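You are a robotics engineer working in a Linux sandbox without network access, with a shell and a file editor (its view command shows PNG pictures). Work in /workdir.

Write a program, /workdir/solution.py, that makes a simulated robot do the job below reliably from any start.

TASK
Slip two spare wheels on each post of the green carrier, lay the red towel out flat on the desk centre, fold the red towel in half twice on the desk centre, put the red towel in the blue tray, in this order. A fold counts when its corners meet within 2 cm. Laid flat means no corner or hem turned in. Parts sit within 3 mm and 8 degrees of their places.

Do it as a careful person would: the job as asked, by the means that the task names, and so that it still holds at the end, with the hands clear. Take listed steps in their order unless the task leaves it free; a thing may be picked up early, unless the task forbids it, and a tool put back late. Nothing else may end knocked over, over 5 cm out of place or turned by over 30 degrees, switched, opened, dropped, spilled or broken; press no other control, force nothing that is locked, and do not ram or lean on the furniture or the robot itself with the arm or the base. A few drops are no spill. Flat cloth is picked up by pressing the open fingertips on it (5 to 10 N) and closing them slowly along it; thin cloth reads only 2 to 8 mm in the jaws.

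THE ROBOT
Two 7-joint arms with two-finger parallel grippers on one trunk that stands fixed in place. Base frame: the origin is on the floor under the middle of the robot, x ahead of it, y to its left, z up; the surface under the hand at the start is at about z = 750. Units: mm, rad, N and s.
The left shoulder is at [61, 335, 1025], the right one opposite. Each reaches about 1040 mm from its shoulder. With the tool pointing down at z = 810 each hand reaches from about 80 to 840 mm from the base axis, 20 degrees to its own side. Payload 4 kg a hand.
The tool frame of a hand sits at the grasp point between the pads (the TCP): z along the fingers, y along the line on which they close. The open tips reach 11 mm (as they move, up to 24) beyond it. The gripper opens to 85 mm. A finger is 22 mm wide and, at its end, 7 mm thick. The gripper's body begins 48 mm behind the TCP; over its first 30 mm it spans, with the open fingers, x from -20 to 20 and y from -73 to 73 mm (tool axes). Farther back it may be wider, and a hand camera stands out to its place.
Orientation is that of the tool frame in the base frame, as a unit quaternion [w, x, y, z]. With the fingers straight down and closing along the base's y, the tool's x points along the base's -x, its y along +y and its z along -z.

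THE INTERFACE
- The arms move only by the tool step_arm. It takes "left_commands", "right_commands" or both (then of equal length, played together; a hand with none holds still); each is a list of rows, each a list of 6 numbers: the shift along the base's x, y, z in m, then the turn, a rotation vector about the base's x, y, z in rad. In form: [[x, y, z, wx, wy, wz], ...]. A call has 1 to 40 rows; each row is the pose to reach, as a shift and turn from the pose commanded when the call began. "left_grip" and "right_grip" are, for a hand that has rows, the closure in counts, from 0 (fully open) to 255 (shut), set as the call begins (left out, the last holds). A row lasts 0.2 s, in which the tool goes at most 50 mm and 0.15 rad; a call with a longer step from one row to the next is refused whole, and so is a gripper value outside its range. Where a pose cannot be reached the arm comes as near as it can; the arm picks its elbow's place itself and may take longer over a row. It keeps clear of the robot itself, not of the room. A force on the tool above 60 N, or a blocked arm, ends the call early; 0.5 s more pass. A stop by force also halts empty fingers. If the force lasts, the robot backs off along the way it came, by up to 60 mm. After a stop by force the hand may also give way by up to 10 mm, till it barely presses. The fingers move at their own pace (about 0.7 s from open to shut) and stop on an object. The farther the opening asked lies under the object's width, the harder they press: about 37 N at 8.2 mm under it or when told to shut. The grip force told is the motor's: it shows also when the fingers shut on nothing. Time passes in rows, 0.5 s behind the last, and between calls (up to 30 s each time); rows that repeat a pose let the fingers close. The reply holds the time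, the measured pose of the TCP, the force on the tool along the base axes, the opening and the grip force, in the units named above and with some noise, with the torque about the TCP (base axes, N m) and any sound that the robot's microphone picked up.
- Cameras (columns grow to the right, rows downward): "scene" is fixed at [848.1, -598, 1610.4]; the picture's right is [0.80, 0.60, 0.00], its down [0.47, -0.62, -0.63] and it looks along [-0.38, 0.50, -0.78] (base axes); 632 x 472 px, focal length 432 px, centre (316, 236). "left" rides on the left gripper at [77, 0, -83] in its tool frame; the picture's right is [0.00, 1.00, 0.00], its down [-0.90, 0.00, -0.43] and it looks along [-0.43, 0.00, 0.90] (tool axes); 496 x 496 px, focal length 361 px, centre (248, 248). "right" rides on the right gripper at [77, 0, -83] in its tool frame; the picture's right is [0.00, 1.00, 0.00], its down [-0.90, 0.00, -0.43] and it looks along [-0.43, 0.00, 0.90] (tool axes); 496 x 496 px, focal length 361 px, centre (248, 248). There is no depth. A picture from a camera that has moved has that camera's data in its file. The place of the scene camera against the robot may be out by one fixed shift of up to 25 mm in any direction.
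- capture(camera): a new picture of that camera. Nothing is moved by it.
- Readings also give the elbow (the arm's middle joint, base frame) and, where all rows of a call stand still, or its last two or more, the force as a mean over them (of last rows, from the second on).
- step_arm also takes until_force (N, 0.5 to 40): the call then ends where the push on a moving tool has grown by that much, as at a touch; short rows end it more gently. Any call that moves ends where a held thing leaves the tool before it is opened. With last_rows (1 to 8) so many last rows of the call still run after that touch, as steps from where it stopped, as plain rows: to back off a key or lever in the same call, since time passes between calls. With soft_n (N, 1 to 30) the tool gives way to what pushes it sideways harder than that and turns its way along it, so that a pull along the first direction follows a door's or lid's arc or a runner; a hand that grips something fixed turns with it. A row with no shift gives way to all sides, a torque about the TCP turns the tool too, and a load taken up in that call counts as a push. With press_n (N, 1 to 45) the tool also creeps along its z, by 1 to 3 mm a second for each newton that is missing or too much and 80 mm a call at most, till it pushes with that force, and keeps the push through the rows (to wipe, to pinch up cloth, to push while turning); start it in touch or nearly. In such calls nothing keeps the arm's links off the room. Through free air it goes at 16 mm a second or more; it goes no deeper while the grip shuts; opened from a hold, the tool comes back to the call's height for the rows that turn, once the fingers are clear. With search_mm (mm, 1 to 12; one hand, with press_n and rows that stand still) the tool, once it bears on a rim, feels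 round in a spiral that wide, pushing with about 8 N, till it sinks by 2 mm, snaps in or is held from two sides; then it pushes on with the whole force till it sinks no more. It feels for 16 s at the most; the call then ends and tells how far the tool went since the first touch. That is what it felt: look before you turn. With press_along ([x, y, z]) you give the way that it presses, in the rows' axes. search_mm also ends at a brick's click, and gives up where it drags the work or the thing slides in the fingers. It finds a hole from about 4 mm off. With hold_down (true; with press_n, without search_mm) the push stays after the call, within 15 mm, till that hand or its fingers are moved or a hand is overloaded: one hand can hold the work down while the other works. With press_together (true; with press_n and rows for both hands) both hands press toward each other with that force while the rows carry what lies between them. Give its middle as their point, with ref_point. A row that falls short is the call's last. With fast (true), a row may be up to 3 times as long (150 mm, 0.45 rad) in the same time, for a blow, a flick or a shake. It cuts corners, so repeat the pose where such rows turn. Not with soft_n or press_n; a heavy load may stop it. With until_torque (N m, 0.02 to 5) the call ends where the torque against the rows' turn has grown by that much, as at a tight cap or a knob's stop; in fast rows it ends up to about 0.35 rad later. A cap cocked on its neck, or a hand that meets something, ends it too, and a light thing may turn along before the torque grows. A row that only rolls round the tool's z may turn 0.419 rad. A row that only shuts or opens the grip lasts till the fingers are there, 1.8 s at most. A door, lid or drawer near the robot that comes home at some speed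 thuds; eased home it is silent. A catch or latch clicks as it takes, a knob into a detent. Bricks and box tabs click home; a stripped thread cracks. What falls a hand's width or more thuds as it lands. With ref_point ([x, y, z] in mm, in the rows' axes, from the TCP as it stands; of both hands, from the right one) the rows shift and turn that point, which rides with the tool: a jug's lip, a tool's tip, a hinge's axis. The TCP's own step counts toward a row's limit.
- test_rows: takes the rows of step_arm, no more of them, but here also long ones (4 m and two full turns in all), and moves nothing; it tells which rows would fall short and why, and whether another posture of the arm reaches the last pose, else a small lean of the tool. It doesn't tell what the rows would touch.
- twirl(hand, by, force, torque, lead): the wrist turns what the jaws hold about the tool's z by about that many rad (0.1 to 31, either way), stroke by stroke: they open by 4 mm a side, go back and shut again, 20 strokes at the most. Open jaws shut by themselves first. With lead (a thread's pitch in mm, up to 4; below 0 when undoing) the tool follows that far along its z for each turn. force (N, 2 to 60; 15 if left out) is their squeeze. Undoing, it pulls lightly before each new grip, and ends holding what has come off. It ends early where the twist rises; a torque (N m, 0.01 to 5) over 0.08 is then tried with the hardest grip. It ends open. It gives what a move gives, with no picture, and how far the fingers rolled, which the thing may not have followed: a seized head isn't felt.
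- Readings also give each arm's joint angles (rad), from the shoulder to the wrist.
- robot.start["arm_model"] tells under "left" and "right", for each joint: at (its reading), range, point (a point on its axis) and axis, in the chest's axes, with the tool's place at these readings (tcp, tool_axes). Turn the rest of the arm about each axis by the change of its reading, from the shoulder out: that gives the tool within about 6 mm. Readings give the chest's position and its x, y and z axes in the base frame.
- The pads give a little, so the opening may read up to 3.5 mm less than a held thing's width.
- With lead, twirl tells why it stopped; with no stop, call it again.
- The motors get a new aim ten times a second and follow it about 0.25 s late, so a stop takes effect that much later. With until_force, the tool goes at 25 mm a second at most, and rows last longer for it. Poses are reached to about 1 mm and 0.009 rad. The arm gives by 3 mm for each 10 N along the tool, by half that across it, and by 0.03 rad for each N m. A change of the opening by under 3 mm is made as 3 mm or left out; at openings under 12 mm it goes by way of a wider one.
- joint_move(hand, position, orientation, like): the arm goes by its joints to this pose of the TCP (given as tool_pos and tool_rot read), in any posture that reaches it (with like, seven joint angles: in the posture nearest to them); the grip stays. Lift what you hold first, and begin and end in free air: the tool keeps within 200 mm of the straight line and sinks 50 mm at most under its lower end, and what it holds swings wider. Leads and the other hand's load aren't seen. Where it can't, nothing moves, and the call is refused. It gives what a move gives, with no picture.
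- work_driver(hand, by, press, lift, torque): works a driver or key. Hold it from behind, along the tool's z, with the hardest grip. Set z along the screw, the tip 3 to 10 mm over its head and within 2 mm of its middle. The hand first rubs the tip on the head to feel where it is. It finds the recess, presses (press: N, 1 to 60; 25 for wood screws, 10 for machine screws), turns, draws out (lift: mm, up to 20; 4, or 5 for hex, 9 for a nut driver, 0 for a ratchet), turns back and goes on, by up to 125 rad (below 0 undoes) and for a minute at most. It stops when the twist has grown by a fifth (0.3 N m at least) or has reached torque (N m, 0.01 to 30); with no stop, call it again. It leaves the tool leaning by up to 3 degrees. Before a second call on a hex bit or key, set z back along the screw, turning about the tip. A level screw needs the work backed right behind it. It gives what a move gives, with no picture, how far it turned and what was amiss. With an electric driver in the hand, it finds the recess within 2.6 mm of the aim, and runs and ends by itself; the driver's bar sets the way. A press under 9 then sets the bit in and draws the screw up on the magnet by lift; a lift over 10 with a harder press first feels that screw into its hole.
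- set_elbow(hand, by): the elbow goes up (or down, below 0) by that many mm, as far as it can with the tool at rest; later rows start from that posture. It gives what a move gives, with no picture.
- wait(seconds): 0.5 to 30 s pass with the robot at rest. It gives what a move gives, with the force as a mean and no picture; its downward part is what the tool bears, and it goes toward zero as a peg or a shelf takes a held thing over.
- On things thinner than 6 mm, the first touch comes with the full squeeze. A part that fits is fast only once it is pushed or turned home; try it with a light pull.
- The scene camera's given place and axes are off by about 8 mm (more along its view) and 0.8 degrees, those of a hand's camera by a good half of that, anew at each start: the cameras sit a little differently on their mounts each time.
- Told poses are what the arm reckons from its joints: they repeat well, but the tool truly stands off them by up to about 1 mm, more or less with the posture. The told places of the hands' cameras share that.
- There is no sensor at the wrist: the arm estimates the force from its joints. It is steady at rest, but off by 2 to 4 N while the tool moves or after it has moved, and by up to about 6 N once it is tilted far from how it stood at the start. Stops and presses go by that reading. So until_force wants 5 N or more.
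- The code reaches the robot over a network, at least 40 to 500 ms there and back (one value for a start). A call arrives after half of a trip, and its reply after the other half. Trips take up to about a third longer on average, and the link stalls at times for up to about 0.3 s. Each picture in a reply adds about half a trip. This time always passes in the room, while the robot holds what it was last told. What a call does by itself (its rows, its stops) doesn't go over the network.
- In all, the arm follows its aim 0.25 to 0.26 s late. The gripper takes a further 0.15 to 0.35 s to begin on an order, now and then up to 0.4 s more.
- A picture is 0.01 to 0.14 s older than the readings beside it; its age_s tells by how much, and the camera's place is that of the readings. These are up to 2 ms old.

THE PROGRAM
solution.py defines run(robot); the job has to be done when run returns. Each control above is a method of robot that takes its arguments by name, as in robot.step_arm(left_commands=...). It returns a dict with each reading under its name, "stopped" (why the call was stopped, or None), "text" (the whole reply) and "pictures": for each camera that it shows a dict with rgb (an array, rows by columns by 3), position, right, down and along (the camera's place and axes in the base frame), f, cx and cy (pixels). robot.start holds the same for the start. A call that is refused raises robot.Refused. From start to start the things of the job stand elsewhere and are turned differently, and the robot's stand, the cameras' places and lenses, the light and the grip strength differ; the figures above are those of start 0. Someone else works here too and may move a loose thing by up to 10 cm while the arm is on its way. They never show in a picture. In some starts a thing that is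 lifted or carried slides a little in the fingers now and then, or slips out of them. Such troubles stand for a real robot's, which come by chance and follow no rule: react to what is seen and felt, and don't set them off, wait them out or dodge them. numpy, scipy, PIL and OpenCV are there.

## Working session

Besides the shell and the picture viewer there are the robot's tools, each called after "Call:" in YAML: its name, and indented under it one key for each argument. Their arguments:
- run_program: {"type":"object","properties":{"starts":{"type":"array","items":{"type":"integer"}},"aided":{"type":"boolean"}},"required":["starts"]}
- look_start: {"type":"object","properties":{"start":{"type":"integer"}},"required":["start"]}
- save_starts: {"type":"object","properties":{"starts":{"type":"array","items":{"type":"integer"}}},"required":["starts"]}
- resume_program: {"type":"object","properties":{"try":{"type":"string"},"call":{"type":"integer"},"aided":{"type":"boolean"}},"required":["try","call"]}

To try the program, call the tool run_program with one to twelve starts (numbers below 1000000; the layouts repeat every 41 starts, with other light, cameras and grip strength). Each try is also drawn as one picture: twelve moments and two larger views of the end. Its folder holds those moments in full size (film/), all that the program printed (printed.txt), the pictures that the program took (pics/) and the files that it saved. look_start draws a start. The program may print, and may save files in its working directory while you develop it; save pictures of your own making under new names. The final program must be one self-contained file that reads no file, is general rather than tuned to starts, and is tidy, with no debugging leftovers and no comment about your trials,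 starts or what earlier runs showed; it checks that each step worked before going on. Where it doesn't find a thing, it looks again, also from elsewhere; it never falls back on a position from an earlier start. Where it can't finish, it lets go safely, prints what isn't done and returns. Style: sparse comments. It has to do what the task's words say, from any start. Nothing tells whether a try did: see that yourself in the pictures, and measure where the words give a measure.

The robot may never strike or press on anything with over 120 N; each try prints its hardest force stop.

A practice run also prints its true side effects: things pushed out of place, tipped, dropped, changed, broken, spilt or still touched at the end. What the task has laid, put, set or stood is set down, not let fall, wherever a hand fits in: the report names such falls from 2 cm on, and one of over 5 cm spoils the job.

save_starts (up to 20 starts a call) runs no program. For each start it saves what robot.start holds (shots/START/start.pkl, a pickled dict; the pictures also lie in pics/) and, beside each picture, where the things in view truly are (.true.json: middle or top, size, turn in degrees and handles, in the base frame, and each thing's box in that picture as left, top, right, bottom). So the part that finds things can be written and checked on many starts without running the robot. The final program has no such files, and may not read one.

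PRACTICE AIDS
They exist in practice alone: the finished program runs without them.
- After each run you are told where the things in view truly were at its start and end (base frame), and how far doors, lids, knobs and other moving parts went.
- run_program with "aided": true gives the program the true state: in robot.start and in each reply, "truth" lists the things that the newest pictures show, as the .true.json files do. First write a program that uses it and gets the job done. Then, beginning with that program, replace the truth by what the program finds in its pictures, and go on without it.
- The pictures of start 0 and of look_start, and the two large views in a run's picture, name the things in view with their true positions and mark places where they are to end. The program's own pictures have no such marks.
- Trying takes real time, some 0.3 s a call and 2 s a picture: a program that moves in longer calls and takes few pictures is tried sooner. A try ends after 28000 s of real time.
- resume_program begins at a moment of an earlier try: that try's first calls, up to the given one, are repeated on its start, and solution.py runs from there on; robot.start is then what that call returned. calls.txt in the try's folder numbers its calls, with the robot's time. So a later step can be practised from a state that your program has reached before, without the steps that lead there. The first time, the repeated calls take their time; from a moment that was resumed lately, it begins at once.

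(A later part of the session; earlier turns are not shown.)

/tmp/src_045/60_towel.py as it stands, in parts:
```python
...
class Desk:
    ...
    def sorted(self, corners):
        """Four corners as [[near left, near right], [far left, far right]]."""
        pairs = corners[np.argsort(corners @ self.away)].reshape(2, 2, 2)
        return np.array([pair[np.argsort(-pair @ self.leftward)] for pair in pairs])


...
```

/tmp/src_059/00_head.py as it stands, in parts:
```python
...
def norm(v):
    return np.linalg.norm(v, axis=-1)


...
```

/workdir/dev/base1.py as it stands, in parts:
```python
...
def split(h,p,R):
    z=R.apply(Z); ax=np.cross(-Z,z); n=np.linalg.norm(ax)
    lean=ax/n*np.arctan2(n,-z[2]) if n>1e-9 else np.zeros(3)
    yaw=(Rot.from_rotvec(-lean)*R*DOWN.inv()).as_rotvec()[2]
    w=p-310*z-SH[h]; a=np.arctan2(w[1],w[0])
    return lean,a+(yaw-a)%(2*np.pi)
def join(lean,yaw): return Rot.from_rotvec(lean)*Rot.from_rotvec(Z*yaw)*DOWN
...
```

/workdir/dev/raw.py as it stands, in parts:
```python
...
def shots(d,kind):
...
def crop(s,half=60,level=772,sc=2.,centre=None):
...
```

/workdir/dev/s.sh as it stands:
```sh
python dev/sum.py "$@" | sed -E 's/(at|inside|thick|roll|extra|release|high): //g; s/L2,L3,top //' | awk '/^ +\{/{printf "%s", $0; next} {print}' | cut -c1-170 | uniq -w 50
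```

```bash
cd /workdir; for r in 045 046 047 048 049 050 051 052 053 054 055 056 057 058 059; do echo "#### $r"; bash dev/s.sh $r 2>/dev/null | grep -B1 "stow MAX" | grep -v "^--" | sed -E 's/ z \[[^]]*\]//; s/rounds.*//' | cut -c1-100 | paste - - | sed -E 's/ +/ /g' | head -30; done 2>&1 | cut -c1-200 | head -120
```

```text
#### 045
#### 046
#### 047
#### 048
#### 049
#### 050
 seco MAX 15 jaws 7 8 [[0,-4],[8,-5],[4,-15]] dims [200,195,133,128]	 stow MAX 49 jaws 15 [[37,2],[49,-1],[48,-8]] dims [190,192,128,129]
 seco MAX 17 jaws 7 9 [[1,13],[4,14],[1,-3]] dims [197,196,131,146]	 stow MAX 16 jaws 19 [[2,2],[6,4],[2,-12]] dims [189,188,139,139] True 
 seco MAX 23 jaws 6 8 [[2,-4],[13,-19],[7,-21]] dims [193,207,136,134]	 stow MAX 36 jaws 20 [[4,-12],[18,-32],[13,-29]] dims [179,208,136,116] True
 seco MAX 13 jaws 7 9 [[2,-1],[12,-6],[6,-11]] dims [196,204,133,128]	 stow MAX 23 jaws 17 [[-8,-9],[9,-15],[9,-22]] dims [190,198,137,134] True 
 seco MAX 23 jaws 6 8 [[6,-7],[19,-13],[14,-16]] dims [197,205,138,132]	 stow MAX 89 jaws 19 [[13,76],[26,83],[19,87]] dims [199,203,136,96]
 stow MAX 89 jaws 19 [[14,76],[28,83],[20,87]] dims [186,199,134,97] False	 seco MAX 14 jaws 7 9 [[-3,11],[9,5],[4,-1]] dims [205,193,135,141]
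 stow MAX 19 jaws 18 [[-3,10],[13,1],[6,-1]] dims [200,179,133,141] True 	 seco MAX 23 jaws 7 8 [[5,-2],[9,4],[10,-19]] dims [203,196,132,144]
 stow MAX 32 jaws 18 [[20,2],[27,4],[28,-16]] dims [186,188,135,145] True	 seco MAX 15 jaws 6 8 [[0,-3],[9,-6],[7,-13]] dims [208,195,131,133]
 stow MAX 49 jaws 18 [[36,25],[44,22],[49,8]] dims [206,189,131,135] True 	 seco MAX 15 jaws 11 8 [[-6,10],[1,11],[-3,-4]] dims [193,196,136,147]
 stow MAX 14 jaws 16 [[-4,-6],[2,-3],[-2,-14]] dims [193,202,141,136] True	 seco MAX 15 jaws 7 8 [[4,-2],[12,2],[10,-11]] dims [198,203,135,129]
 stow MAX 20 jaws 17 [[-1,3],[10,3],[11,-13]] dims [190,196,138,137] True 	 seco MAX 37 jaws 7 [[-14,-10],[-25,-6],[10,-20]] dims [191,196,155,143]
 stow MAX 80 jaws 14 [[3,70],[-3,74],[35,73]] dims [182,178,161,154]	 stow MAX 80 jaws 14 [[3,70],[-3,74],[34,72]] dims [183,180,161,156] False 
 seco MAX 18 jaws 7 10 [[0,-2],[8,-4],[4,-18]] dims [200,203,134,134]	 stow MAX 24 jaws 20 [[-1,3],[12,-2],[11,-17]] dims [196,189,139,138] True
 seco MAX 18 jaws 7 9 [[-3,11],[3,6],[-3,-7]] dims [199,199,132,143]	 stow MAX 24 jaws 20 [[-5,8],[4,2],[0,-16]] dims [197,197,139,140] True 
 seco MAX 23 jaws 8 [[-9,1],[-6,5],[6,-14]] dims [187,200,143,139]	 stow MAX 36 jaws 20 [[-9,31],[-8,36],[16,16]] dims [172,167,147,143]
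 stow MAX 36 jaws 20 [[-9,31],[-7,36],[16,16]] dims [171,163,149,143] False 	
#### 051
 seco MAX 10 jaws 7 8 [[-5,-4],[3,-4],[0,-10]] dims [182,190,137,130]	 {anchor: 0, unanchor: 1, pitch: 18, b: 60} stow MAX 75 jaws 14 [[47,55],[53,52],[55,42]] dims [1
 stow MAX 74 jaws 14 [[47,54],[53,52],[54,41]] dims [174,175,150,119] : fold let go 	 seco MAX 14 jaws 8 8 [[-7,-4],[2,-7],[-4,-13]] dims [196,203,133,126]
 {anchor: 0, unanchor: 0, pitch: 18, b: 52} stow MAX 15 jaws 16 [[-4,-5],[1,-9],[-5,-14]] dims [1	 {anchor: 1, unanchor: 1, pitch: 18, b: 60} stow MAX 26 jaws 18 [[-2,-12],[5,-17],[1,-26]] dims [
 seco MAX 15 jaws 7 9 [[4,1],[4,11],[-2,-3]] dims [195,200,136,144]	 {anchor: 0, unanchor: 1, pitch: 18, b: 60} stow MAX 16 jaws 18 [[-3,5],[-2,7],[-5,-9]] dims [193
 {anchor: 1, unanchor: 1, pitch: 0, b: 52} stow MAX 25 jaws 16 [[6,-22],[-6,-3],[-2,-25]] dims [1	 {anchor: 1, unanchor: 1, pitch: 18, b: 60} stow MAX 50 jaws 20 [[8,-19],[4,-15],[15,-47]] dims [
 seco MAX 14 jaws 6 9 [[-2,-3],[5,9],[1,2]] dims [194,202,142,136]	 {anchor: 1, unanchor: 1, pitch: 18, b: 60} stow MAX 14 jaws 18 [[-8,2],[6,3],[-3,1]] dims [188,2
 {anchor: 0, unanchor: 1, pitch: 18, b: 60} stow MAX 16 jaws 18 [[-8,-4],[8,-5],[-1,-8]] dims [18	 {anchor: 0, unanchor: 1, pitch: 0, b: 52} stow MAX 35 jaws 14 [[7,-28],[22,-27],[18,-30]] dims [
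 stow MAX 34 jaws 14 [[6,-28],[22,-26],[17,-29]] dims [160,194,132,105]	 seco MAX 25 jaws 6 8 [[-1,5],[4,25],[-8,14]] dims [192,204,143,148]
 {anchor: 0, unanchor: 0, pitch: 0, b: 52} stow MAX 26 jaws 16 [[-2,9],[4,26],[-7,18]] dims [180,	 seco MAX 12 jaws 8 10 [[-3,2],[2,7],[-3,-4]] dims [185,188,137,143]
 {anchor: 1, unanchor: 1, pitch: 18, b: 52} stow MAX 8 jaws 20 [[-5,6],[-1,8],[-2,2]] dims [200,1	 stow MAX 8 jaws 20 [[-4,6],[-1,8],[-2,2]] dims [192,189,130,94]
 {anchor: 0, unanchor: 1, pitch: 18, b: 60} stow MAX 12 jaws 24 [[-4,6],[4,4],[3,-3]] dims [192,1	 stow MAX 12 jaws 24 [[-4,6],[4,3],[3,-3]] dims [194,184,137,97]
 {anchor: 0, unanchor: 1, pitch: 18, b: 52} stow MAX 20 jaws 26 [[-4,6],[4,6],[9,-9]] dims [195,1	 stow MAX 19 jaws 26 [[-4,6],[4,6],[9,-9]] dims [196,201,131,97]
 {anchor: 1, unanchor: 1, pitch: 18, b: 60} stow MAX 25 jaws 26 [[-2,4],[5,4],[14,-15]] dims [205	 stow MAX 25 jaws 26 [[-2,4],[5,4],[14,-15]] dims [207,178,135,103]
 {anchor: 0, unanchor: 1, pitch: 0, b: 60} stow MAX 18 jaws 22 [[-3,9],[5,12],[11,-3]] dims [187,	 stow MAX 18 jaws 22 [[-3,9],[5,12],[11,-3]] dims [189,200,135,91] 
 seco MAX 16 jaws 7 8 [[1,0],[6,4],[4,-12]] dims [190,199,136,140]	 {anchor: 1, unanchor: 1, pitch: 18, b: 60} stow MAX 23 jaws 17 [[2,-7],[6,-2],[8,-21]] dims [182
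 {anchor: 0, unanchor: 1, pitch: 18, b: 52} stow MAX 35 jaws 18 [[4,-8],[8,-1],[15,-32]] dims [19	 seco MAX 18 jaws 7 8 [[0,2],[1,18],[0,0]] dims [191,212,135,149]
 {anchor: 0, unanchor: 1, pitch: 18, b: 60} stow MAX 18 jaws 18 [[0,2],[4,18],[3,2]] dims [190,17	 stow MAX 18 jaws 18 [[0,2],[4,18],[3,2]] dims [187,171,138,106]
 {anchor: 0, unanchor: 1, pitch: 0, b: 52} stow MAX 56 jaws 20 [[4,19],[4,56],[16,31]] dims [191,	 stow MAX 56 jaws 20 [[4,19],[4,56],[15,31]] dims [189,172,137,97]
 seco MAX 18 jaws 7 6 [[1,-1],[5,16],[-3,0]] dims [188,203,138,146]	 {anchor: 0, unanchor: 1, pitch: 0, b: 52} stow MAX 80 jaws 14 [[56,-3],[64,15],[78,18]] dims [21
 stow MAX 80 jaws 14 [[56,-3],[64,15],[78,19]] dims [211,174,138,75] 	 seco MAX 17 jaws 12 7 [[1,0],[2,11],[-4,-5]] dims [183,204,136,143]
 {anchor: 0, unanchor: 0, pitch: 0, b: 60} stow MAX 30 jaws 20 [[-3,-2],[-6,15],[2,-13]] dims [18	 seco MAX 15 jaws 8 9 [[1,-2],[1,6],[-4,-8]] dims [195,199,133,132]
 {anchor: 0, unanchor: 0, pitch: 18, b: 60} stow MAX 23 jaws 15 [[-16,-11],[-15,-1],[-20,-13]] di	 stow MAX 24 jaws 15 [[-16,-11],[-15,-1],[-20,-12]] dims [201,193,131,107]
 {anchor: 0, unanchor: 1, pitch: 18, b: 60} stow MAX 63 jaws 17 [[37,-46],[44,-41],[40,-49]] dims	 stow MAX 63 jaws 17 [[37,-46],[44,-42],[40,-50]] dims [134,211,136,133]
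 seco MAX 25 jaws 7 8 [[3,2],[2,25],[-5,12]] dims [194,205,138,149]	 {anchor: 0, unanchor: 0, pitch: 18, b: 60} stow MAX 24 jaws 20 [[12,2],[12,21],[8,9]] dims [194,
 {anchor: 0, unanchor: 1, pitch: 18, b: 52} stow MAX 26 jaws 20 [[10,8],[8,24],[7,-2]] dims [208,	 stow MAX 26 jaws 20 [[10,8],[7,24],[7,-2]] dims [205,191,144,107] 
 seco MAX 16 jaws 7 8 [[-5,1],[-4,0],[-9,-13]] dims [193,202,131,142]	 {anchor: 0, unanchor: 1, pitch: 18, b: 60} stow MAX 21 jaws 16 [[-14,6],[-13,5],[-20,-7]] dims [
 {anchor: 0, unanchor: 1, pitch: 0, b: 52} stow MAX 33 jaws 18 [[-16,2],[-15,4],[-29,-16]] dims [	 stow MAX 32 jaws 18 [[-16,2],[-15,4],[-28,-16]] dims [165,181,141,97] 
 seco MAX 14 jaws 6 8 [[-2,0],[1,7],[-3,-6]] dims [196,201,131,144]	 {anchor: 0, unanchor: 0, pitch: 18, b: 52} stow MAX 18 jaws 16 [[-7,-1],[-3,-1],[-6,-17]] dims [
 {anchor: 0, unanchor: 1, pitch: 0, b: 60} stow MAX 38 jaws 18 [[-6,-8],[-1,-15],[-3,-37]] dims [	 seco MAX 16 jaws 7 9 [[0,0],[1,7],[-5,-9]] dims [197,199,133,145]
 {anchor: 0, unanchor: 1, pitch: 18, b: 52} stow MAX 17 jaws 16 [[-2,10],[-2,15],[-14,4]] dims [1	 {anchor: 0, unanchor: 1, pitch: 0, b: 52} stow MAX 17 jaws 22 [[0,7],[0,17],[-3,7]] dims [196,18
#### 052
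#### 053
#### 054
#### 055
 seco MAX 23 jaws 9 9 [[3,1],[9,4],[9,-19]] dims [184,207,134,144]	 {0.36, 25, 12, 0, 20, 40} stow MAX 20 jaws 14 [[-8,7],[0,10],[-1,-10]] dims [185,182,133,146]
 {0.36, 25, 12, 25, 0, 76} stow MAX 20 jaws 14 [[-5,9],[2,12],[1,-8]] dims [188,180,135,146]	 {0.5, 25, 6, 25, 20, 76} stow MAX 34 jaws 14 [[16,4],[28,-1],[28,-20]] dims [194,188,134,143] s
 seco MAX 19 jaws 7 9 [[4,3],[9,14],[10,-4]] dims [202,199,136,147]	 {0.36, 25, 12, 25, 20, 40} stow MAX 23 jaws 16 [[14,5],[19,9],[22,-6]] dims [198,189,136,145]
 {0.36, 15, 6, 25, 0, 76} stow MAX 22 jaws 10 [[-1,12],[1,17],[14,-1]] dims [182,183,144,151]	 {0.5, 15, 12, 0, 0, 76} stow MAX 33 jaws 12 [[1,10],[10,18],[25,22]] dims [172,191,141,132]
 stow MAX 33 jaws 12 [[1,10],[10,18],[25,22]] dims [172,191,141,134] shift 7	 seco MAX 19 jaws 7 8 [[4,2],[6,7],[6,-12]] dims [199,198,133,142]
 {0.36, 15, 6, 25, 20, 40} stow MAX 45 jaws 16 [[34,-5],[28,1],[40,-22]] dims [193,190,129,138] 	 seco MAX 18 jaws 6 8 [[-4,9],[1,16],[-2,-2]] dims [201,200,133,148]
 {0.5, 25, 6, 0, 0, 40} stow MAX 34 jaws 15 [[-15,15],[-16,29],[-14,18]] dims [197,196,130,146] 	 seco MAX 20 jaws 7 8 [[-5,2],[-1,6],[-2,-14]] dims [199,200,133,145]
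 {0.5, 15, 6, 25, 0, 76} stow MAX 64 jaws 16 [[13,62],[17,61],[24,38]] dims [193,200,137,133] sh	 seco MAX 21 jaws 7 9 [[-1,8],[5,12],[4,-9]] dims [186,200,137,146]
 {0.36, 15, 12, 25, 20, 76} stow MAX 30 jaws 8 [[12,3],[21,7],[18,-23]] dims [173,175,149,147] 	 seco MAX 27 jaws 7 8 [[-10,-3],[10,3],[16,-12]] dims [204,203,135,141]
 {0.5, 15, 6, 25, 20, 76} stow MAX 72 jaws 10 [[11,61],[27,67],[35,42]] dims [166,178,126,149] s	 seco MAX 19 jaws 7 14 [[0,8],[7,17],[7,-3]] dims [198,199,137,149]
 {0.5, 15, 6, 0, 20, 76} stow MAX 44 jaws 10 [[-13,14],[-16,41],[-10,23]] dims [191,182,136,160] 	 seco MAX 24 jaws 7 10 [[-1,10],[6,23],[2,9]] dims [202,196,134,147]
 {0.5, 25, 6, 25, 0, 40} stow MAX 99 jaws 14 [[74,43],[80,58],[79,44]] dims [195,189,135,133] sh	 seco MAX 16 jaws 13 10 [[3,0],[9,8],[7,-8]] dims [202,196,136,145]
 {0.5, 25, 12, 25, 20, 76} stow MAX 28 jaws 16 [[15,-2],[20,5],[24,-15]] dims [198,197,137,145]	 {0.5, 15, 12, 25, 20, 76} stow MAX 33 jaws 10 [[-10,21],[-5,33],[-5,30]] dims [152,163,141,147] 
 seco MAX 17 jaws 7 10 [[2,1],[4,8],[4,-9]] dims [201,199,136,145]	 {0.5, 25, 6, 0, 20, 76} stow MAX 57 jaws 15 [[51,23],[50,28],[53,12]] dims [195,190,136,147] 
 seco MAX 19 jaws 8 9 [[1,0],[4,2],[6,-17]] dims [197,198,137,143]	 {0.36, 15, 12, 0, 0, 40} stow MAX 84 jaws 16 [[26,74],[19,82],[24,64]] dims [193,193,120,141] s
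 seco MAX 22 jaws 8 9 [[0,2],[3,5],[4,-17]] dims [198,201,135,144]	 {0.36, 15, 12, 25, 20, 76} stow MAX 102 jaws 19 [[73,72],[66,76],[77,54]] dims [192,181,131,134]
 seco MAX 18 jaws 7 9 [[-1,11],[4,12],[2,-6]] dims [196,201,135,146]	 {0.5, 15, 6, 0, 0, 76} stow MAX 54 jaws 18 [[13,10],[38,22],[41,35]] dims [152,168,137,116] shi
 seco MAX 27 jaws 6 9 [[4,1],[8,10],[6,-17]] dims [195,204,135,150]	 {0.5, 25, 12, 25, 0, 76} stow MAX 34 jaws 12 [[0,19],[1,27],[6,-6]] dims [181,167,132,148] 
 seco MAX 17 jaws 6 7 [[2,6],[8,8],[3,-8]] dims [197,184,139,146]	 {0.36, 25, 12, 25, 20, 76} stow MAX 50 jaws 11 [[20,-29],[27,-21],[27,-42]] dims [175,171,133,15
 seco MAX 20 jaws 9 9 [[5,0],[12,3],[10,-17]] dims [191,205,135,143]	 {0.36, 15, 6, 25, 0, 40} stow MAX 35 jaws 10 [[20,13],[34,8],[27,-11]] dims [170,179,150,143] s
 seco MAX 25 jaws 8 8 [[-5,9],[6,6],[3,-14]] dims [186,203,134,146]	 {0.5, 15, 12, 0, 0, 76} stow MAX 67 jaws 14 [[26,53],[41,53],[46,30]] dims [177,178,131,141] 
#### 056
 seco MAX 16 jaws 7 14 [[-6,15],[6,7],[-1,8]] dims [190,187,138,139]	 {0.5, 31, 10, 55, 52} stow MAX 26 jaws 14 [[-10,-13],[4,-21],[-1,-26]] dims [188,185,136,145] 
 seco MAX 19 jaws 14 14 [[-3,11],[11,11],[9,-3]] dims [199,202,137,144]	 {0.5, 25, 10, 55, 52} stow MAX 31 jaws 17 [[-3,-3],[14,-10],[15,-27]] dims [192,225,130,125]
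 stow MAX 31 jaws 17 [[-3,-3],[14,-10],[15,-27]] dims [192,220,130,124]	 seco MAX 18 jaws 7 12 [[-8,16],[9,12],[0,12]] dims [201,199,136,138]
 {0.5, 31, 25, 70, 76} stow MAX 22 jaws 16 [[8,-3],[22,-5],[16,-4]] dims [207,197,135,128] 	 seco MAX 17 jaws 7 13 [[-1,9],[9,14],[7,-2]] dims [197,199,136,149]
 {0.38, 31, 10, 70, 76} stow MAX 26 jaws 16 [[5,-4],[14,0],[16,-20]] dims [201,206,136,142]	 seco MAX 19 jaws 7 12 [[0,9],[2,13],[-1,-6]] dims [196,199,136,148]
 {0.38, 25, 10, 55, 52} stow MAX 39 jaws 15 [[3,-3],[6,-3],[14,-37]] dims [192,202,107,139]	 stow MAX 39 jaws 15 [[3,-3],[6,-3],[14,-36]] dims [191,197,107,138]
 seco MAX 20 jaws 7 11 [[-1,9],[10,17],[7,-2]] dims [198,198,137,147]	 {0.38, 31, 10, 55, 76} stow MAX 23 jaws 14 [[4,0],[16,9],[17,-14]] dims [200,200,116,126]
 stow MAX 23 jaws 14 [[4,0],[16,9],[17,-14]] dims [200,197,117,126]	 seco MAX 28 jaws 7 13 [[0,13],[2,28],[0,14]] dims [189,183,137,149]
 {0.38, 25, 25, 55, 52} stow MAX 15 jaws 16 [[4,-3],[9,9],[11,-6]] dims [189,182,139,141] 	 seco MAX 21 jaws 7 9 [[-2,11],[9,19],[9,2]] dims [199,199,135,147]
 {0.5, 25, 10, 70, 52} stow MAX 19 jaws 16 [[0,-2],[11,7],[12,-12]] dims [199,197,139,143] 	 seco MAX 16 jaws 7 8 [[1,13],[4,16],[2,2]] dims [194,197,136,148]
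 {0.38, 31, 10, 70, 76} stow MAX 20 jaws 13 [[1,0],[3,3],[6,-17]] dims [197,198,132,145] 	 seco MAX 16 jaws 8 8 [[-3,11],[5,8],[-1,-5]] dims [198,198,136,143]
 {0.38, 25, 10, 70, 76} stow MAX 26 jaws 14 [[-2,4],[11,-2],[12,-18]] dims [200,195,136,144] 	 seco MAX 13 jaws 7 9 [[-1,9],[6,12],[8,0]] dims [198,196,137,144]
 {0.38, 25, 25, 70, 52} stow MAX 40 jaws 10 [[-3,2],[7,-15],[11,-35]] dims [198,193,133,145] : fo	 seco MAX 15 jaws 6 8 [[-3,9],[2,10],[0,-5]] dims [198,196,136,147]
 {0.5, 31, 25, 70, 76} stow MAX 24 jaws 13 [[-1,2],[4,2],[6,-22]] dims [200,193,136,140]	 seco MAX 21 jaws 7 8 [[0,9],[9,20],[12,4]] dims [201,201,137,148]
 {0.5, 31, 25, 55, 52} stow MAX 22 jaws 14 [[-1,4],[8,15],[15,-7]] dims [199,200,137,146] 	
#### 057
#### 058
#### 059
```

```bash
cd /workdir; for s in 40 83 88 85 86 90; do d=runs/061_start$s; echo $s $(grep -n -A8 "^stow True" $d/log.txt | grep "look" | head -1 | cut -c1-40) $(ls $d/pics | grep -c png); grep -n "^pressed\|^pinch " $d/log.txt | tail -2 | cut -c1-200; done; ls runs/061_start40 runs/061_start40/pics | tail -12; cat dev/t_cu.py | head -40
```

```text
40 418- look left 915.0 [([[635.0, 412.0, 90
402:pinch {'left': (([670.15, 128.46]), ([672.55, 126.9 , 763.4 ]), 20.7)}
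408:pressed [622.29 413.25 774.7 ] 20.1
83 221- look left 488.9 [([[694.0, 446.0, 115
610:pinch {'left': (([667.4 , 178.45]), ([669.3 , 177.99, 767.8 ]), 18.3)}
616:pressed [675.94 431.75 775.6 ] 17.7
88 306- look left 597.6 [([[589.0, 406.0, 81
289:pinch {'left': (([671.27, 142.84]), ([672.24, 141.6 , 762.7 ]), 20.4)}
295:pressed [578.54 401.15 774.7 ] 19.6
85 214- look left 380.2 [([[642.0, 342.0, 65
199:pinch {'left': (([678.25,  19.63]), ([679.78,  18.92, 763.96]), 16.8)}
204:pressed [617.44 285.9  770.6 ] 15.8
86 215- look left 451.3 [([[646.0, 406.0, 65
199:pinch {'left': (([674.44,  91.  ]), ([675.5,  90.3, 765.3]), 19.2)}
205:pressed [616.1  358.35 772.  ] 18.9
90 406- look left 891.6 [([[649.0, 319.0, 87
390:pinch {'left': (([671.23,  16.88]), ([672.76,  15.26, 763.52]), 20.0)}
395:pressed [612.49 262.55 769.2 ] 19.2
486_right.json
486_right.png
489_left.json
489_left.png
491_right.json
491_right.png
518_left.json
518_left.png
520_left.json
520_left.png
522_right.json
522_right.png
from raw import *
import sys,pickle
S=[]
for d in sorted(glob.glob('/workdir/runs/0[56][0156]_start*')):
    S+=shots(d.split('/')[-1],'closeup')
pickle.dump(S,open('/tmp/cu.pkl','wb'))
print(len(S), sum('tray' in s['line'] for s in S))
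```

```bash
cd /workdir; cat dev/raw.py; sed -n 385,430p runs/061_start40/log.txt | cut -c1-220; tail -30 runs/061_start40/calls.txt | cut -c1-150
```

```text
"raw pictures (with camera data and truth) taken right before log lines of a kind"
from load import *
import re,ast
num=lambda l:[float(x) for x in re.findall(r'-?\d+\.?\d*',l)]
def shots(d,kind):
    d='/workdir/runs/'+d; F=sorted((f for f in glob.glob(d+'/pics/*.png') if not f.split('/')[-1].startswith('000')),key=lambda f:int(f.split('/')[-1].split('_')[0]))
    caps=[float(l.split()[1]) for l in open(d+'/calls.txt') if 'capture' in l]; out=[]; err={'left':np.zeros(6),'right':np.zeros(6)}; o=A=None
    if len(caps)!=len(F): return []
    for l in open(d+'/log.txt'):
        if l.startswith('  look'):
            t=ast.literal_eval(l[l.index('['):]); C=np.array(t[0][0],float) if t else None; clock=float(l.split()[2]); cam=l.split()[1]
        if l.startswith('calibrated'): v=num(l); err['right']=np.r_[v[1:4],np.radians(v[4:7])]
        if l.startswith('tray') and 'desk' in l: hd=num(l[l.index('desk'):])[0]; A=A if A is not None else np.array([toward(hd),toward(hd+90)])
        if l.startswith('frame'): A=unit(np.reshape(num(l),(2,2)))
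        if l.startswith('matched'):
            err['left']=np.array(num(l)[3:9])
            if C is not None: P=C[:,:2]@A.T; k=np.argsort(P[:,0]); n,f=k[:2],k[2:]; f=f[np.argsort(-P[f,1])]; n=n[np.argsort(-P[n,1])]; o=[f[0],n[0],n[1],f[1]]
        if re.match(kind,l) and C is not None:
            f=F[np.argmin(abs(np.array(caps)-clock))]
            out.append(dict(clock=clock,C=C[o] if o else C,A=A,line=l,file=f,err=err[cam].copy(),name=d.split('/')[-1].replace('_start','/')))
    return out
def crop(s,half=60,level=772,sc=2.,centre=None):
    v=View(pic(s['file']),s['err']); c=s['C'][:,:2].mean(0)-(half-35)*s['A'].sum(0) if centre is None else centre
    g=(np.arange(2*half*sc)/sc-half); pts=c-g[:,None,None]*s['A'][0]-g[None,:,None]*s['A'][1]
    im=cv2.remap(v.rgb,v.project(at(pts,level)).astype(np.float32),None,cv2.INTER_CUBIC)
    for q,col in zip(s['C'],((0,0,255),(0,255,0),(255,255,0),(0,0,0))):
        q=v.on_level(v.project(q),level)[:2]; cv2.circle(im,tuple(np.round((half-((q-c)@s['A'].T)[::-1])*sc).astype(int).tolist()),2,col,-1)
    cv2.putText(im,'%s %d'%(s['name'],s['clock']),(3,12),0,.4,(0,0,255),1)
    return im
shape 18 [135.57 142.5  197.94 198.13] 3.86 27605.0
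frame [1.   0.01] [-0.01  1.  ]
joints left [-0.01  0.65 -0.5   1.58  0.75  0.68 -0.88]
joints right [ 0.49  0.11  1.01  1.69 -0.14  1.22  0.2 ]
  look left 854.1 [([[695.0, 183.0, 753.0], [693.0, 176.0, 779.0], [700.0, 188.0, 765.0], [693.0, 189.0, 760.0]], 0.28, 788.0)]
closeup desk [701.76 186.67] [[ 0.    0.  ]
 [-1.01  1.71]
 [-2.7   2.75]
 [-6.01 -6.79]]
covered [-10.63  -7.17]
verdict gap [10. 11.]
frame [1.   0.01] [-0.01  1.  ]
joints left [-0.96  0.13 -0.64  1.66  0.08  1.21 -0.04]
joints right [ 1.12  0.58  0.34  0.87 -0.25  1.14  0.12]
  look right 859.5 [([[695.0, 183.0, 753.0], [693.0, 176.0, 779.0], [700.0, 188.0, 765.0], [693.0, 189.0, 760.0]], 0.28, 788.0)]
tray (([554.36, 390.96]), ([0.99, 0.14])) desk -0.03 [615.07  49.71 750.  ]
  stop 868.9 stopped in row 6 (left hand): the force on the tool changed by as much as was asked; the commanded pose now li
pinch {'left': (([670.15, 128.46]), ([672.55, 126.9 , 763.4 ]), 20.7)}
pinched {'left': 20.4}
room 476.01
room 495.05
room 720.15
  stop 896.4 stopped in row 4 (left hand): the force on the tool changed by as much as was asked; the commanded pose now li
pressed [622.29 413.25 774.7 ] 20.1
room 795.07
joints left [-1.02 -0.12 -0.68  1.74 -0.23  1.09  0.39]
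joints right [ 0.5   0.11  1.01  1.7  -0.13  1.22  0.18]
  look left 912.0 [([[635.0, 412.0, 757.0], [642.0, 457.0, 771.0], [648.0, 461.0, 761.0], [638.0, 460.0, 757.0]], 0.25, 792.0)]
stow True [463.38 444.   476.8  311.72 645.65 464.38 666.08 351.25] [183.4  193.36] [132.95 114.96]
shape 22 [114.96 132.95 183.4  193.36] 3.14 25678.0
frame [0.99 0.16] [-0.16  0.99]
joints left [-0.57  0.52 -0.46  1.8   0.46  0.46 -0.33]
joints right [ 0.5   0.11  1.01  1.7  -0.12  1.22  0.17]
  look left 915.0 [([[635.0, 412.0, 757.0], [642.0, 457.0, 771.0], [648.0, 461.0, 761.0], [638.0, 460.0, 757.0]], 0.25, 792.0)]
closeup tray [645.65 464.38] [[ 0.    0.  ]
 [-1.14  1.57]
 [-1.14  1.57]
 [-7.2   3.57]]
verdict gap [8.]
joints left [-0.94  0.12 -0.61  1.66  0.08  1.21 -0.04]
joints right [ 1.11  0.59  0.34  0.86 -0.26  1.16  0.12]
  look right 920.6 [([[635.0, 412.0, 757.0], [642.0, 457.0, 771.0], [648.0, 461.0, 761.0], [638.0, 460.0, 757.0]], 0.25, 792.0)]
tray (([554.34, 391.24]), ([0.99, 0.13])) desk -0.03 [615.07  49.71 750.  ]
verdict in tray [110.  74.]
440 868.9 s step_arm
441 870.8 s step_arm
442 872.1 s step_arm
443 873.4 s step_arm
444 874.7 s step_arm
445 876.0 s step_arm
446 878.2 s step_arm
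447 879.5 s step_arm
448 881.3 s step_arm
449 882.6 s step_arm
450 886.2 s step_arm
451 889.4 s step_arm
452 894.5 s step_arm
453 896.4 s step_arm
454 898.1 s step_arm
455 899.8 s step_arm
456 901.5 s step_arm
457 903.2 s step_arm
458 905.0 s step_arm
459 906.7 s step_arm
460 907.6 s step_arm
461 909.3 s step_arm
462 912.0 s step_arm
463 912.2 s capture
464 915.0 s step_arm
465 915.3 s capture
466 920.6 s step_arm
467 920.8 s capture
468 921.9 s step_arm
469 926.4 s step_arm
```

```bash
cd /workdir/dev; cat > t_tuck.py <<'E'
from raw import *
ims=[]
for s in (40,83,88,85,86,90,79,89):
    S=shots('061_start%d'%s,'closeup tray')
    if not S: continue
    x=S[0]
    ims.append(crop(x,half=110,sc=1.6,centre=x['C'][1:,:2].mean(0)-60*x['A'][0]-50*x['A'][1]))
cv2.imwrite('/tmp/a.png',np.vstack([np.hstack(ims[:4]),np.hstack(ims[4:8])])[...,::-1])
E
python t_tuck.py
```

```text
(no output)
```

View /tmp/a.png

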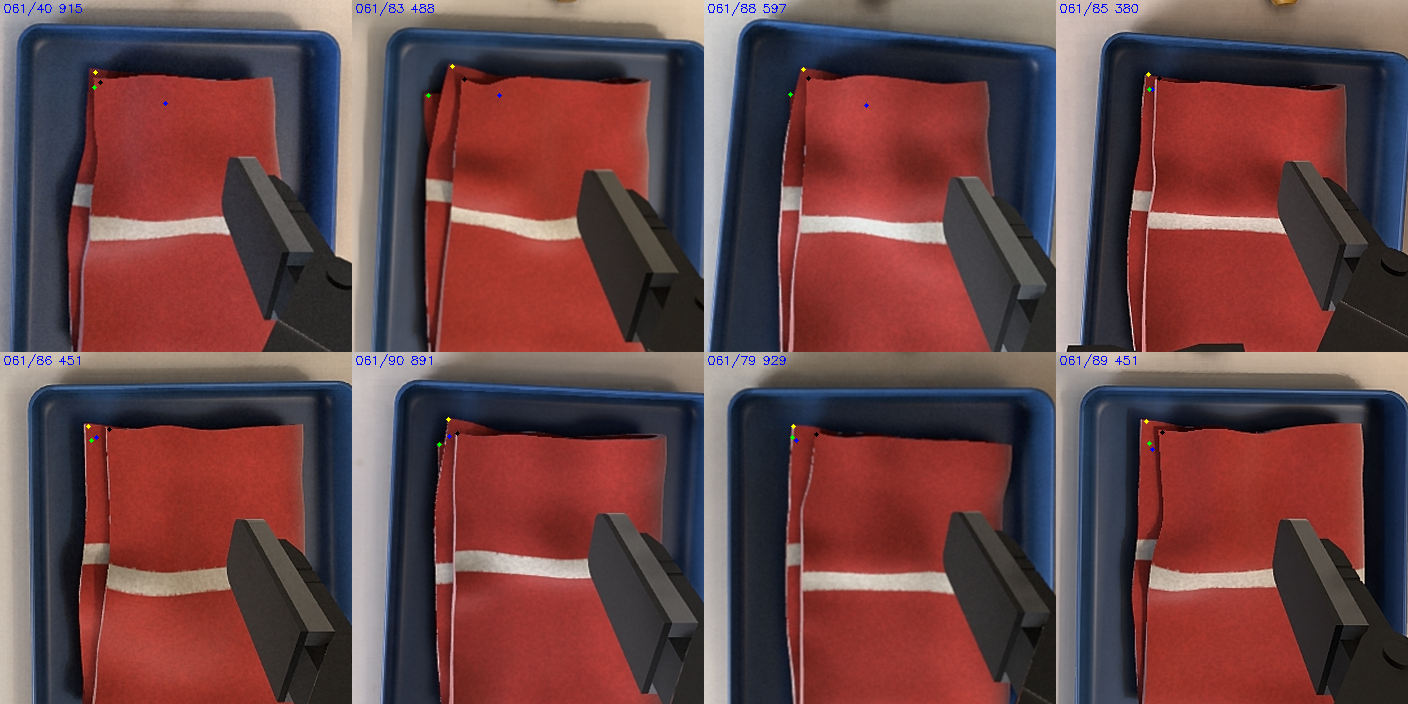

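```bash
cd /workdir; for r in 050 051; do f=$(ls -d runs/${r}_* | head -1); awk '/def stow/,/return True/' $f/solution.py; grep -h "^P = " $f/solution.py; done; bash dev/s.sh 051 | grep "anchor" | sed -E 's/ z \[[^]]*\]//; s/rounds.*//; s/ +/ /g' | sort | cut -c1-140
```

```text
    def stow(self, towel):
        """Take all layers beside the four corners, draw the towel into the tray with the rest trailing, and smooth the pinch out."""
        near, far, along, aside = self.frame(towel)
        self.find_tray()
        rig, hand, (tray, lengthwise) = self.rig, self.bearer, self.desk.tray
        point = far[(far @ aside).argmax()] - P['a'] * along - P['b'] * aside
        if not self.pinch({hand: (point, reaching(hand, at(point, 760), pointing(heading(along)))[1])}, P['w'], 13.5):
            return False
        spin, offset = heading(lengthwise) - heading(aside if self.crosswise else along), point - np.mean([near, far], (0, 1))
        offset, turn = norm(offset) * toward(heading(offset) + spin), pointing(heading(along) + spin)
        rolled = leaning(toward(heading(aside) + spin), P['roll']) * turn
        for origin, pace, steps in ((point, 25, ((15, 60), (58, 116), (97, 250))), (tray + offset, 25, ((160, 250),)),
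                                    (tray + offset, 15, ((160, 194), (136, 151), (78, 107), (39, 58), (10, 50), (0, 34), (0, 30)))):
            if not self.carry({hand: [(at(origin - back * unit(offset), DESK + z), rolled if z > 30 else turn) for back, z in steps]}, pace):
                break
        else:
            rig.shift({hand: -14 * UP}, pace=6, until_force=8)
            rig.stay([hand], hold=4, **SMOOTH)
            LOG('pressed', self.tips(hand), rig.opening(hand))
            for width in range(P['w'] - 48, P['w'] + 1, 12):
                rig.stay([hand], hold=2, grip=width, **SMOOTH)
        self.let_go([hand], P['w'])
        return True
P = dict(a=32, b=58, aim=33, skew=3, shift=11, fore=13, over=45, back=50, slack=3, cross=False, roll=0, w=76)
    def stow(self, towel):
        """Take all layers beside the four corners, draw the towel into the tray with the rest trailing, and smooth the pinch out."""
        near, far, along, aside = self.frame(towel)
        self.find_tray()
        rig, hand, (tray, lengthwise) = self.rig, self.bearer, self.desk.tray
        point = far[(far @ aside).argmax()] - P['a'] * along - P['b'] * aside
        if not self.pinch({hand: (point, reaching(hand, at(point, 760), pointing(heading(along)))[1])}, 76, P['least'], step=P['anchor'] * 4.7 * aside):
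            return False
        spin, offset = heading(lengthwise) - heading(aside if self.crosswise else along), point - np.mean([near, far], (0, 1))
        offset, along, aside = (norm(way) * toward(heading(way) + spin) for way in (offset, along, aside))
        goal, turn = tray + offset + P['unanchor'] * 24 * aside, pointing(heading(along))
        tipped = leaning(aside, P['roll']) * leaning(along, P['pitch']) * turn
        for origin, pace, steps in ((point, 25, ((15, 60), (58, 116), (97, 250))), (goal, 25, ((160, 250),)),
                                    (goal, 15, ((160, 194), (136, 151), (78, 107), (35, 76), (-10, 66))), (goal, 8, ((-5, 48), (0, 34), (0, 30)))):
            if not self.carry({hand: [(at(origin - back * unit(offset), DESK + z), tipped if z > 30 else turn) for back, z in steps]}, pace):
                break
        else:
            rig.shift({hand: -14 * UP}, pace=6, until_force=8)
            rig.stay([hand], hold=4, **SMOOTH)
            LOG('pressed', self.tips(hand), rig.opening(hand))
            for width in range(28, 77, 12):
                rig.shift({hand: at(-P['unanchor'] * 5.6 * aside, 0)}, hold=2, grip=width, **SMOOTH)
        self.let_go([hand], 76)
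        return True
P = dict(a=30, b=54, aim=33, skew=1, shift=5, fore=7, over=35, back=50, slack=19, cross=False, roll=25, pitch=0, anchor=0, unanchor=0, least=13.5)
 {anchor: 0, unanchor: 0, pitch: 0, b: 52} stow MAX 26 jaws 16 [[-2,9],[4,26],[-7,18]] dims [180,200,130,118]
 {anchor: 0, unanchor: 0, pitch: 0, b: 60} stow MAX 30 jaws 20 [[-3,-2],[-6,15],[2,-13]] dims [182,190,134,125] 
 {anchor: 0, unanchor: 0, pitch: 18, b: 52} stow MAX 15 jaws 16 [[-4,-5],[1,-9],[-5,-14]] dims [186,195,121,133]
 {anchor: 0, unanchor: 0, pitch: 18, b: 52} stow MAX 18 jaws 16 [[-7,-1],[-3,-1],[-6,-17]] dims [176,193,140,136]
 {anchor: 0, unanchor: 0, pitch: 18, b: 60} stow MAX 23 jaws 15 [[-16,-11],[-15,-1],[-20,-13]] dims [201,194,135,106]
 {anchor: 0, unanchor: 0, pitch: 18, b: 60} stow MAX 24 jaws 20 [[12,2],[12,21],[8,9]] dims [194,194,134,126]
 {anchor: 0, unanchor: 1, pitch: 0, b: 52} stow MAX 17 jaws 22 [[0,7],[0,17],[-3,7]] dims [196,189,142,101]
 {anchor: 0, unanchor: 1, pitch: 0, b: 52} stow MAX 33 jaws 18 [[-16,2],[-15,4],[-29,-16]] dims [164,180,139,96]
 {anchor: 0, unanchor: 1, pitch: 0, b: 52} stow MAX 35 jaws 14 [[7,-28],[22,-27],[18,-30]] dims [158,196,135,104]
 {anchor: 0, unanchor: 1, pitch: 0, b: 52} stow MAX 56 jaws 20 [[4,19],[4,56],[16,31]] dims [191,175,135,93]
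 {anchor: 0, unanchor: 1, pitch: 0, b: 52} stow MAX 80 jaws 14 [[56,-3],[64,15],[78,18]] dims [214,173,138,78]
 {anchor: 0, unanchor: 1, pitch: 0, b: 60} stow MAX 18 jaws 22 [[-3,9],[5,12],[11,-3]] dims [187,201,134,93]
 {anchor: 0, unanchor: 1, pitch: 0, b: 60} stow MAX 38 jaws 18 [[-6,-8],[-1,-15],[-3,-37]] dims [177,193,139,142] 
 {anchor: 0, unanchor: 1, pitch: 18, b: 52} stow MAX 17 jaws 16 [[-2,10],[-2,15],[-14,4]] dims [192,199,137,130]
 {anchor: 0, unanchor: 1, pitch: 18, b: 52} stow MAX 20 jaws 26 [[-4,6],[4,6],[9,-9]] dims [195,198,130,97]
 {anchor: 0, unanchor: 1, pitch: 18, b: 52} stow MAX 26 jaws 20 [[10,8],[8,24],[7,-2]] dims [208,190,134,104]
 {anchor: 0, unanchor: 1, pitch: 18, b: 52} stow MAX 35 jaws 18 [[4,-8],[8,-1],[15,-32]] dims [193,190,133,126] 
 {anchor: 0, unanchor: 1, pitch: 18, b: 60} stow MAX 12 jaws 24 [[-4,6],[4,4],[3,-3]] dims [192,188,135,98]
 {anchor: 0, unanchor: 1, pitch: 18, b: 60} stow MAX 16 jaws 18 [[-3,5],[-2,7],[-5,-9]] dims [193,206,132,147]
 {anchor: 0, unanchor: 1, pitch: 18, b: 60} stow MAX 16 jaws 18 [[-8,-4],[8,-5],[-1,-8]] dims [182,201,130,126]
 {anchor: 0, unanchor: 1, pitch: 18, b: 60} stow MAX 18 jaws 18 [[0,2],[4,18],[3,2]] dims [190,170,137,105]
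 {anchor: 0, unanchor: 1, pitch: 18, b: 60} stow MAX 21 jaws 16 [[-14,6],[-13,5],[-20,-7]] dims [186,198,129,127]
 {anchor: 0, unanchor: 1, pitch: 18, b: 60} stow MAX 63 jaws 17 [[37,-46],[44,-41],[40,-49]] dims [134,212,126,135]
 {anchor: 0, unanchor: 1, pitch: 18, b: 60} stow MAX 75 jaws 14 [[47,55],[53,52],[55,42]] dims [173,176,148,119]
 {anchor: 1, unanchor: 1, pitch: 0, b: 52} stow MAX 25 jaws 16 [[6,-22],[-6,-3],[-2,-25]] dims [184,202,145,132]
 {anchor: 1, unanchor: 1, pitch: 0, b: 60} stow False jaws 13 
 {anchor: 1, unanchor: 1, pitch: 18, b: 52} stow MAX 27 jaws 23 [[2,9],[1,18],[9,-8]] dims [199,187,141,104]
 {anchor: 1, unanchor: 1, pitch: 18, b: 52} stow MAX 8 jaws 20 [[-5,6],[-1,8],[-2,2]] dims [200,185,131,89]
 {anchor: 1, unanchor: 1, pitch: 18, b: 60} stow MAX 14 jaws 18 [[-8,2],[6,3],[-3,1]] dims [188,201,130,130]
 {anchor: 1, unanchor: 1, pitch: 18, b: 60} stow MAX 23 jaws 17 [[2,-7],[6,-2],[8,-21]] dims [182,192,129,138]
 {anchor: 1, unanchor: 1, pitch: 18, b: 60} stow MAX 25 jaws 26 [[-2,4],[5,4],[14,-15]] dims [205,180,134,104]
 {anchor: 1, unanchor: 1, pitch: 18, b: 60} stow MAX 26 jaws 18 [[-2,-12],[5,-17],[1,-26]] dims [178,201,136,134] 
 {anchor: 1, unanchor: 1, pitch: 18, b: 60} stow MAX 50 jaws 20 [[8,-19],[4,-15],[15,-47]] dims [190,193,136,134]
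```

```bash
cd /workdir; python - <<'E'
import re,glob,numpy as np
num=lambda l:[float(x) for x in re.findall(r'-?\d+\.?\d*',l)]
for d in sorted(glob.glob('runs/061_start*')):
    L=open(d+'/log.txt').read().split('\n'); out=[]; tag=''
    for l in L:
        if l.startswith('matched'): tag='f1'
        if l.startswith('pinch '):
            v=num(l)
            if tag=='f1': out.append('f1 %.1f %.1f'%(v[4],v[10])); tag='f2'
            elif tag=='f2' and len(v)>6: out.append('f2 %.1f %.1f'%(v[4],v[10])); tag='st'
            elif tag=='st': out.append('ST %.1f'%v[4]); tag=''
        if l.startswith('choose'): tag=''
        if l.startswith('pressed'): out.append('P %.1f'%num(l)[2])
    print(d[-2:],' | '.join(out))
E
python - <<'E'
import json,glob
print(open('/workdir/start0/pics/000_scene.true.json').read()[:2500] if glob.glob('/workdir/start0/pics/*.true.json') else glob.glob('/workdir/shots/*')[:3])
E
```

```text
40 f1 753.3 752.9 | f2 758.6 761.3 | f1 753.3 753.4 | f2 758.0 762.1 | ST 763.4 | P 774.7
79 f1 752.9 753.2 | f1 752.8 753.3 | f2 758.8 761.7 | ST 764.1 | P 770.5
80 f1 752.8 752.9 | f1 753.2 752.8 | f2 755.3 759.1 | f1 752.9 752.9 | f2 755.6 760.5
82 f1 753.1 753.6 | f2 757.9 759.4 | f1 753.1 753.7 | f2 757.0 758.7 | ST 766.1 | P 774.0
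83 f1 752.6 753.2 | f2 757.5 762.6 | ST 763.0 | P 772.6 | f1 752.4 753.0 | f2 755.7 760.7 | f1 752.4 752.9 | f2 756.6 761.3 | ST 767.8 | P 775.6
84 f1 753.1 753.5 | f1 752.9 753.1 | f2 756.3 759.5 | ST 764.0 | f1 753.0 753.3 | f2 757.1 759.5
85 f1 753.3 752.8 | f2 755.3 759.2 | ST 764.0 | P 770.6
86 f1 753.5 753.0 | f2 756.8 761.3 | ST 765.3 | P 772.0
87 f1 754.3 760.8 | f1 753.6 759.6 | f1 754.1 759.2
88 f1 752.8 753.4 | f2 757.1 760.7 | f1 752.7 753.4 | f2 758.1 761.0 | ST 762.7 | P 774.7
89 f1 754.0 753.9 | f2 757.8 761.5 | ST 765.7 | P 771.8
90 f1 753.2 753.5 | f2 756.5 759.5 | f1 753.0 754.2 | f2 756.3 759.4 | ST 763.5 | P 769.2
['/workdir/shots/3', '/workdir/shots/39', '/workdir/shots/23']
```

```bash
cd /workdir; python - <<'E'
import re,glob,numpy as np,ast
num=lambda l:[float(x) for x in re.findall(r'-?\d+\.?\d*',l)]
for r in ('049','050','052','053','054','051'):
  for d in sorted(glob.glob(f'runs/{r}_start*')):
    try: L=open(d+'/log.txt').read().split('\n')
    except: continue
    st=P=None
    for l in L:
        if l.startswith('pinch '): v=num(l); st=v[4]; jaw=v[5]; P=None
        if l.startswith('pressed'): P=num(l)[2]; j2=num(l)[3]
        if l.startswith('  look'):
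            t=ast.literal_eval(l[l.index('['):]); C=np.array(t[0][0],float) if t else None
        if l.startswith('stow True') and P and C is not None:
            D=np.linalg.norm(C[:,None,:2]-C[:,:2],axis=2); v=num(l)
            print(r,d[-2:],'ST %.1f P %.1f diff %.1f jaw %.0f %.0f MAX %.0f'%(st,P,P-st,jaw,j2,D.max()),np.sort(C[:,2]-750).astype(int),np.round(v[8:12]).astype(int)); P=None
E
```

```text
050 t0 ST 763.3 P 770.9 diff 7.6 jaw 16 15 MAX 49 [ 7  7  8 22] [190 192 128 129]
050 t1 ST 762.5 P 768.8 diff 6.3 jaw 19 19 MAX 16 [ 8 14 23 24] [189 188 139 139]
050 t2 ST 765.6 P 776.3 diff 10.7 jaw 21 18 MAX 36 [ 7 14 17 23] [179 208 136 116]
050 26 ST 763.2 P 776.8 diff 13.6 jaw 15 14 MAX 81 [ 6  7  7 11] [182 178 161 154]
050 t3 ST 764.3 P 777.5 diff 13.2 jaw 17 16 MAX 24 [ 7 15 18 30] [190 198 137 134]
050 35 ST 764.3 P 772.6 diff 8.3 jaw 21 19 MAX 23 [ 7 16 19 34] [196 189 139 138]
050 35 ST 764.8 P 778.8 diff 14.0 jaw 21 18 MAX 24 [ 7 15 21 34] [197 197 139 140]
050 t4 ST 767.9 P 778.3 diff 10.4 jaw 20 19 MAX 89 [ 6  7 13 21] [199 203 136  96]
050 t4 ST 764.6 P 770.5 diff 5.9 jaw 18 18 MAX 17 [ 7 10 11 28] [200 179 133 141]
050 46 ST 763.4 P 775.9 diff 12.5 jaw 20 19 MAX 36 [ 7  7 12 25] [172 167 147 143]
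050 t6 ST 763.3 P 769.6 diff 6.3 jaw 18 17 MAX 31 [ 7  8 16 23] [186 188 135 145]
050 t6 ST 763.1 P 771.7 diff 8.6 jaw 18 17 MAX 51 [ 6  7 12 25] [206 189 131 135]
050 t7 ST 764.2 P 771.7 diff 7.5 jaw 17 15 MAX 14 [ 7 14 21 29] [193 202 141 136]
050 t8 ST 767.8 P 776.0 diff 8.2 jaw 18 16 MAX 21 [ 7 13 18 29] [190 196 138 137]
054 20 ST 757.4 P 769.2 diff 11.9 jaw 16 14 MAX 17 [ 7 12 23 29] [200 208 134 137]
054 20 ST 764.6 P 771.1 diff 6.5 jaw 14 13 MAX 21 [ 7 12 23 29] [201 209 137 144]
051 10 ST 765.3 P 772.9 diff 7.6 jaw 19 17 MAX 16 [ 7 14 20 26] [193 206 132 147]
051 10 ST 767.7 P 774.6 diff 6.9 jaw 16 15 MAX 25 [ 7 12 13 29] [184 202 145 132]
051 10 ST 769.2 P 774.8 diff 5.6 jaw 22 18 MAX 50 [ 7 12 21 32] [190 193 136 134]
051 12 ST 765.2 P 772.9 diff 7.7 jaw 18 17 MAX 14 [ 7 15 21 31] [188 201 130 130]
051 12 ST 768.5 P 771.6 diff 3.1 jaw 18 16 MAX 16 [ 7 15 20 28] [182 201 130 126]
051 12 ST 768.0 P 776.8 diff 8.8 jaw 15 13 MAX 34 [ 7 11 13 24] [158 196 135 104]
051 13 ST 762.2 P 777.1 diff 14.9 jaw 17 15 MAX 26 [ 7 10 12 23] [180 200 130 118]
051 14 ST 767.1 P 779.9 diff 12.8 jaw 22 19 MAX 8 [ 9 11 17 29] [200 185 131  89]
051 14 ST 767.9 P 773.0 diff 5.1 jaw 24 21 MAX 11 [ 8 13 19 30] [192 188 135  98]
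051 14 ST 765.8 P 769.1 diff 3.3 jaw 28 24 MAX 18 [ 8 12 17 30] [195 198 130  97]
051 14 ST 762.5 P 769.3 diff 6.8 jaw 28 24 MAX 21 [ 8 12 17 29] [205 180 134 104]
051 14 ST 766.3 P 775.5 diff 9.2 jaw 25 21 MAX 16 [ 9 11 14 26] [187 201 134  93]
051 15 ST 766.1 P 773.5 diff 7.4 jaw 18 16 MAX 23 [ 9 13 20 21] [182 192 129 138]
051 15 ST 766.7 P 774.0 diff 7.3 jaw 18 15 MAX 35 [ 8 12 18 30] [193 190 133 126]
051 16 ST 763.2 P 778.5 diff 15.3 jaw 19 17 MAX 18 [10 10 18 57] [190 170 137 105]
051 16 ST 762.8 P 766.4 diff 3.6 jaw 22 20 MAX 58 [ 7  7  7 43] [191 175 135  93]
051 17 ST 762.0 P 774.0 diff 12.0 jaw 15 14 MAX 83 [ 7  7 14 50] [214 173 138  78]
051 17 ST 767.1 P 780.9 diff 13.8 jaw 20 19 MAX 30 [ 7 13 19 27] [182 190 134 125]
051 18 ST 766.1 P 780.0 diff 13.9 jaw 16 14 MAX 24 [17 21 27 38] [201 194 135 106]
051 18 ST 770.4 P 771.6 diff 1.2 jaw 17 16 MAX 69 [ 7  9 14 21] [134 212 126 135]
051 18 ST 764.5 P 774.1 diff 9.6 jaw 22 19 MAX 25 [ 7  9 13 23] [194 194 134 126]
051 18 ST 767.8 P 772.2 diff 4.4 jaw 21 20 MAX 26 [ 7  7 15 57] [208 190 134 104]
051 19 ST 763.0 P 772.6 diff 9.6 jaw 16 14 MAX 22 [ 7 13 20 28] [186 198 129 127]
051 19 ST 766.8 P 775.7 diff 8.9 jaw 18 18 MAX 33 [ 7 13 18 49] [164 180 139  96]
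051 19 ST 764.7 P 778.0 diff 13.3 jaw 17 15 MAX 18 [ 7 17 23 26] [176 193 140 136]
051 19 ST 767.0 P 770.9 diff 3.9 jaw 18 16 MAX 37 [ 7 18 23 27] [177 193 139 142]
051 20 ST 762.8 P 772.3 diff 9.5 jaw 16 15 MAX 17 [ 7 12 17 26] [192 199 137 130]
051 20 ST 767.9 P 776.0 diff 8.1 jaw 23 22 MAX 17 [ 9 11 11 35] [196 189 142 101]
051 20 ST 762.2 P 767.3 diff 5.1 jaw 23 22 MAX 26 [ 7 10 13 45] [199 187 141 104]
051 t9 ST 764.4 P 771.7 diff 7.4 jaw 15 13 MAX 76 [ 7  7 12 19] [173 176 148 119]
051 t9 ST 764.3 P 772.3 diff 8.0 jaw 17 15 MAX 15 [ 7 14 21 26] [186 195 121 133]
051 t9 ST 769.7 P 772.9 diff 3.2 jaw 19 17 MAX 26 [ 7 15 20 26] [178 201 136 134]
```

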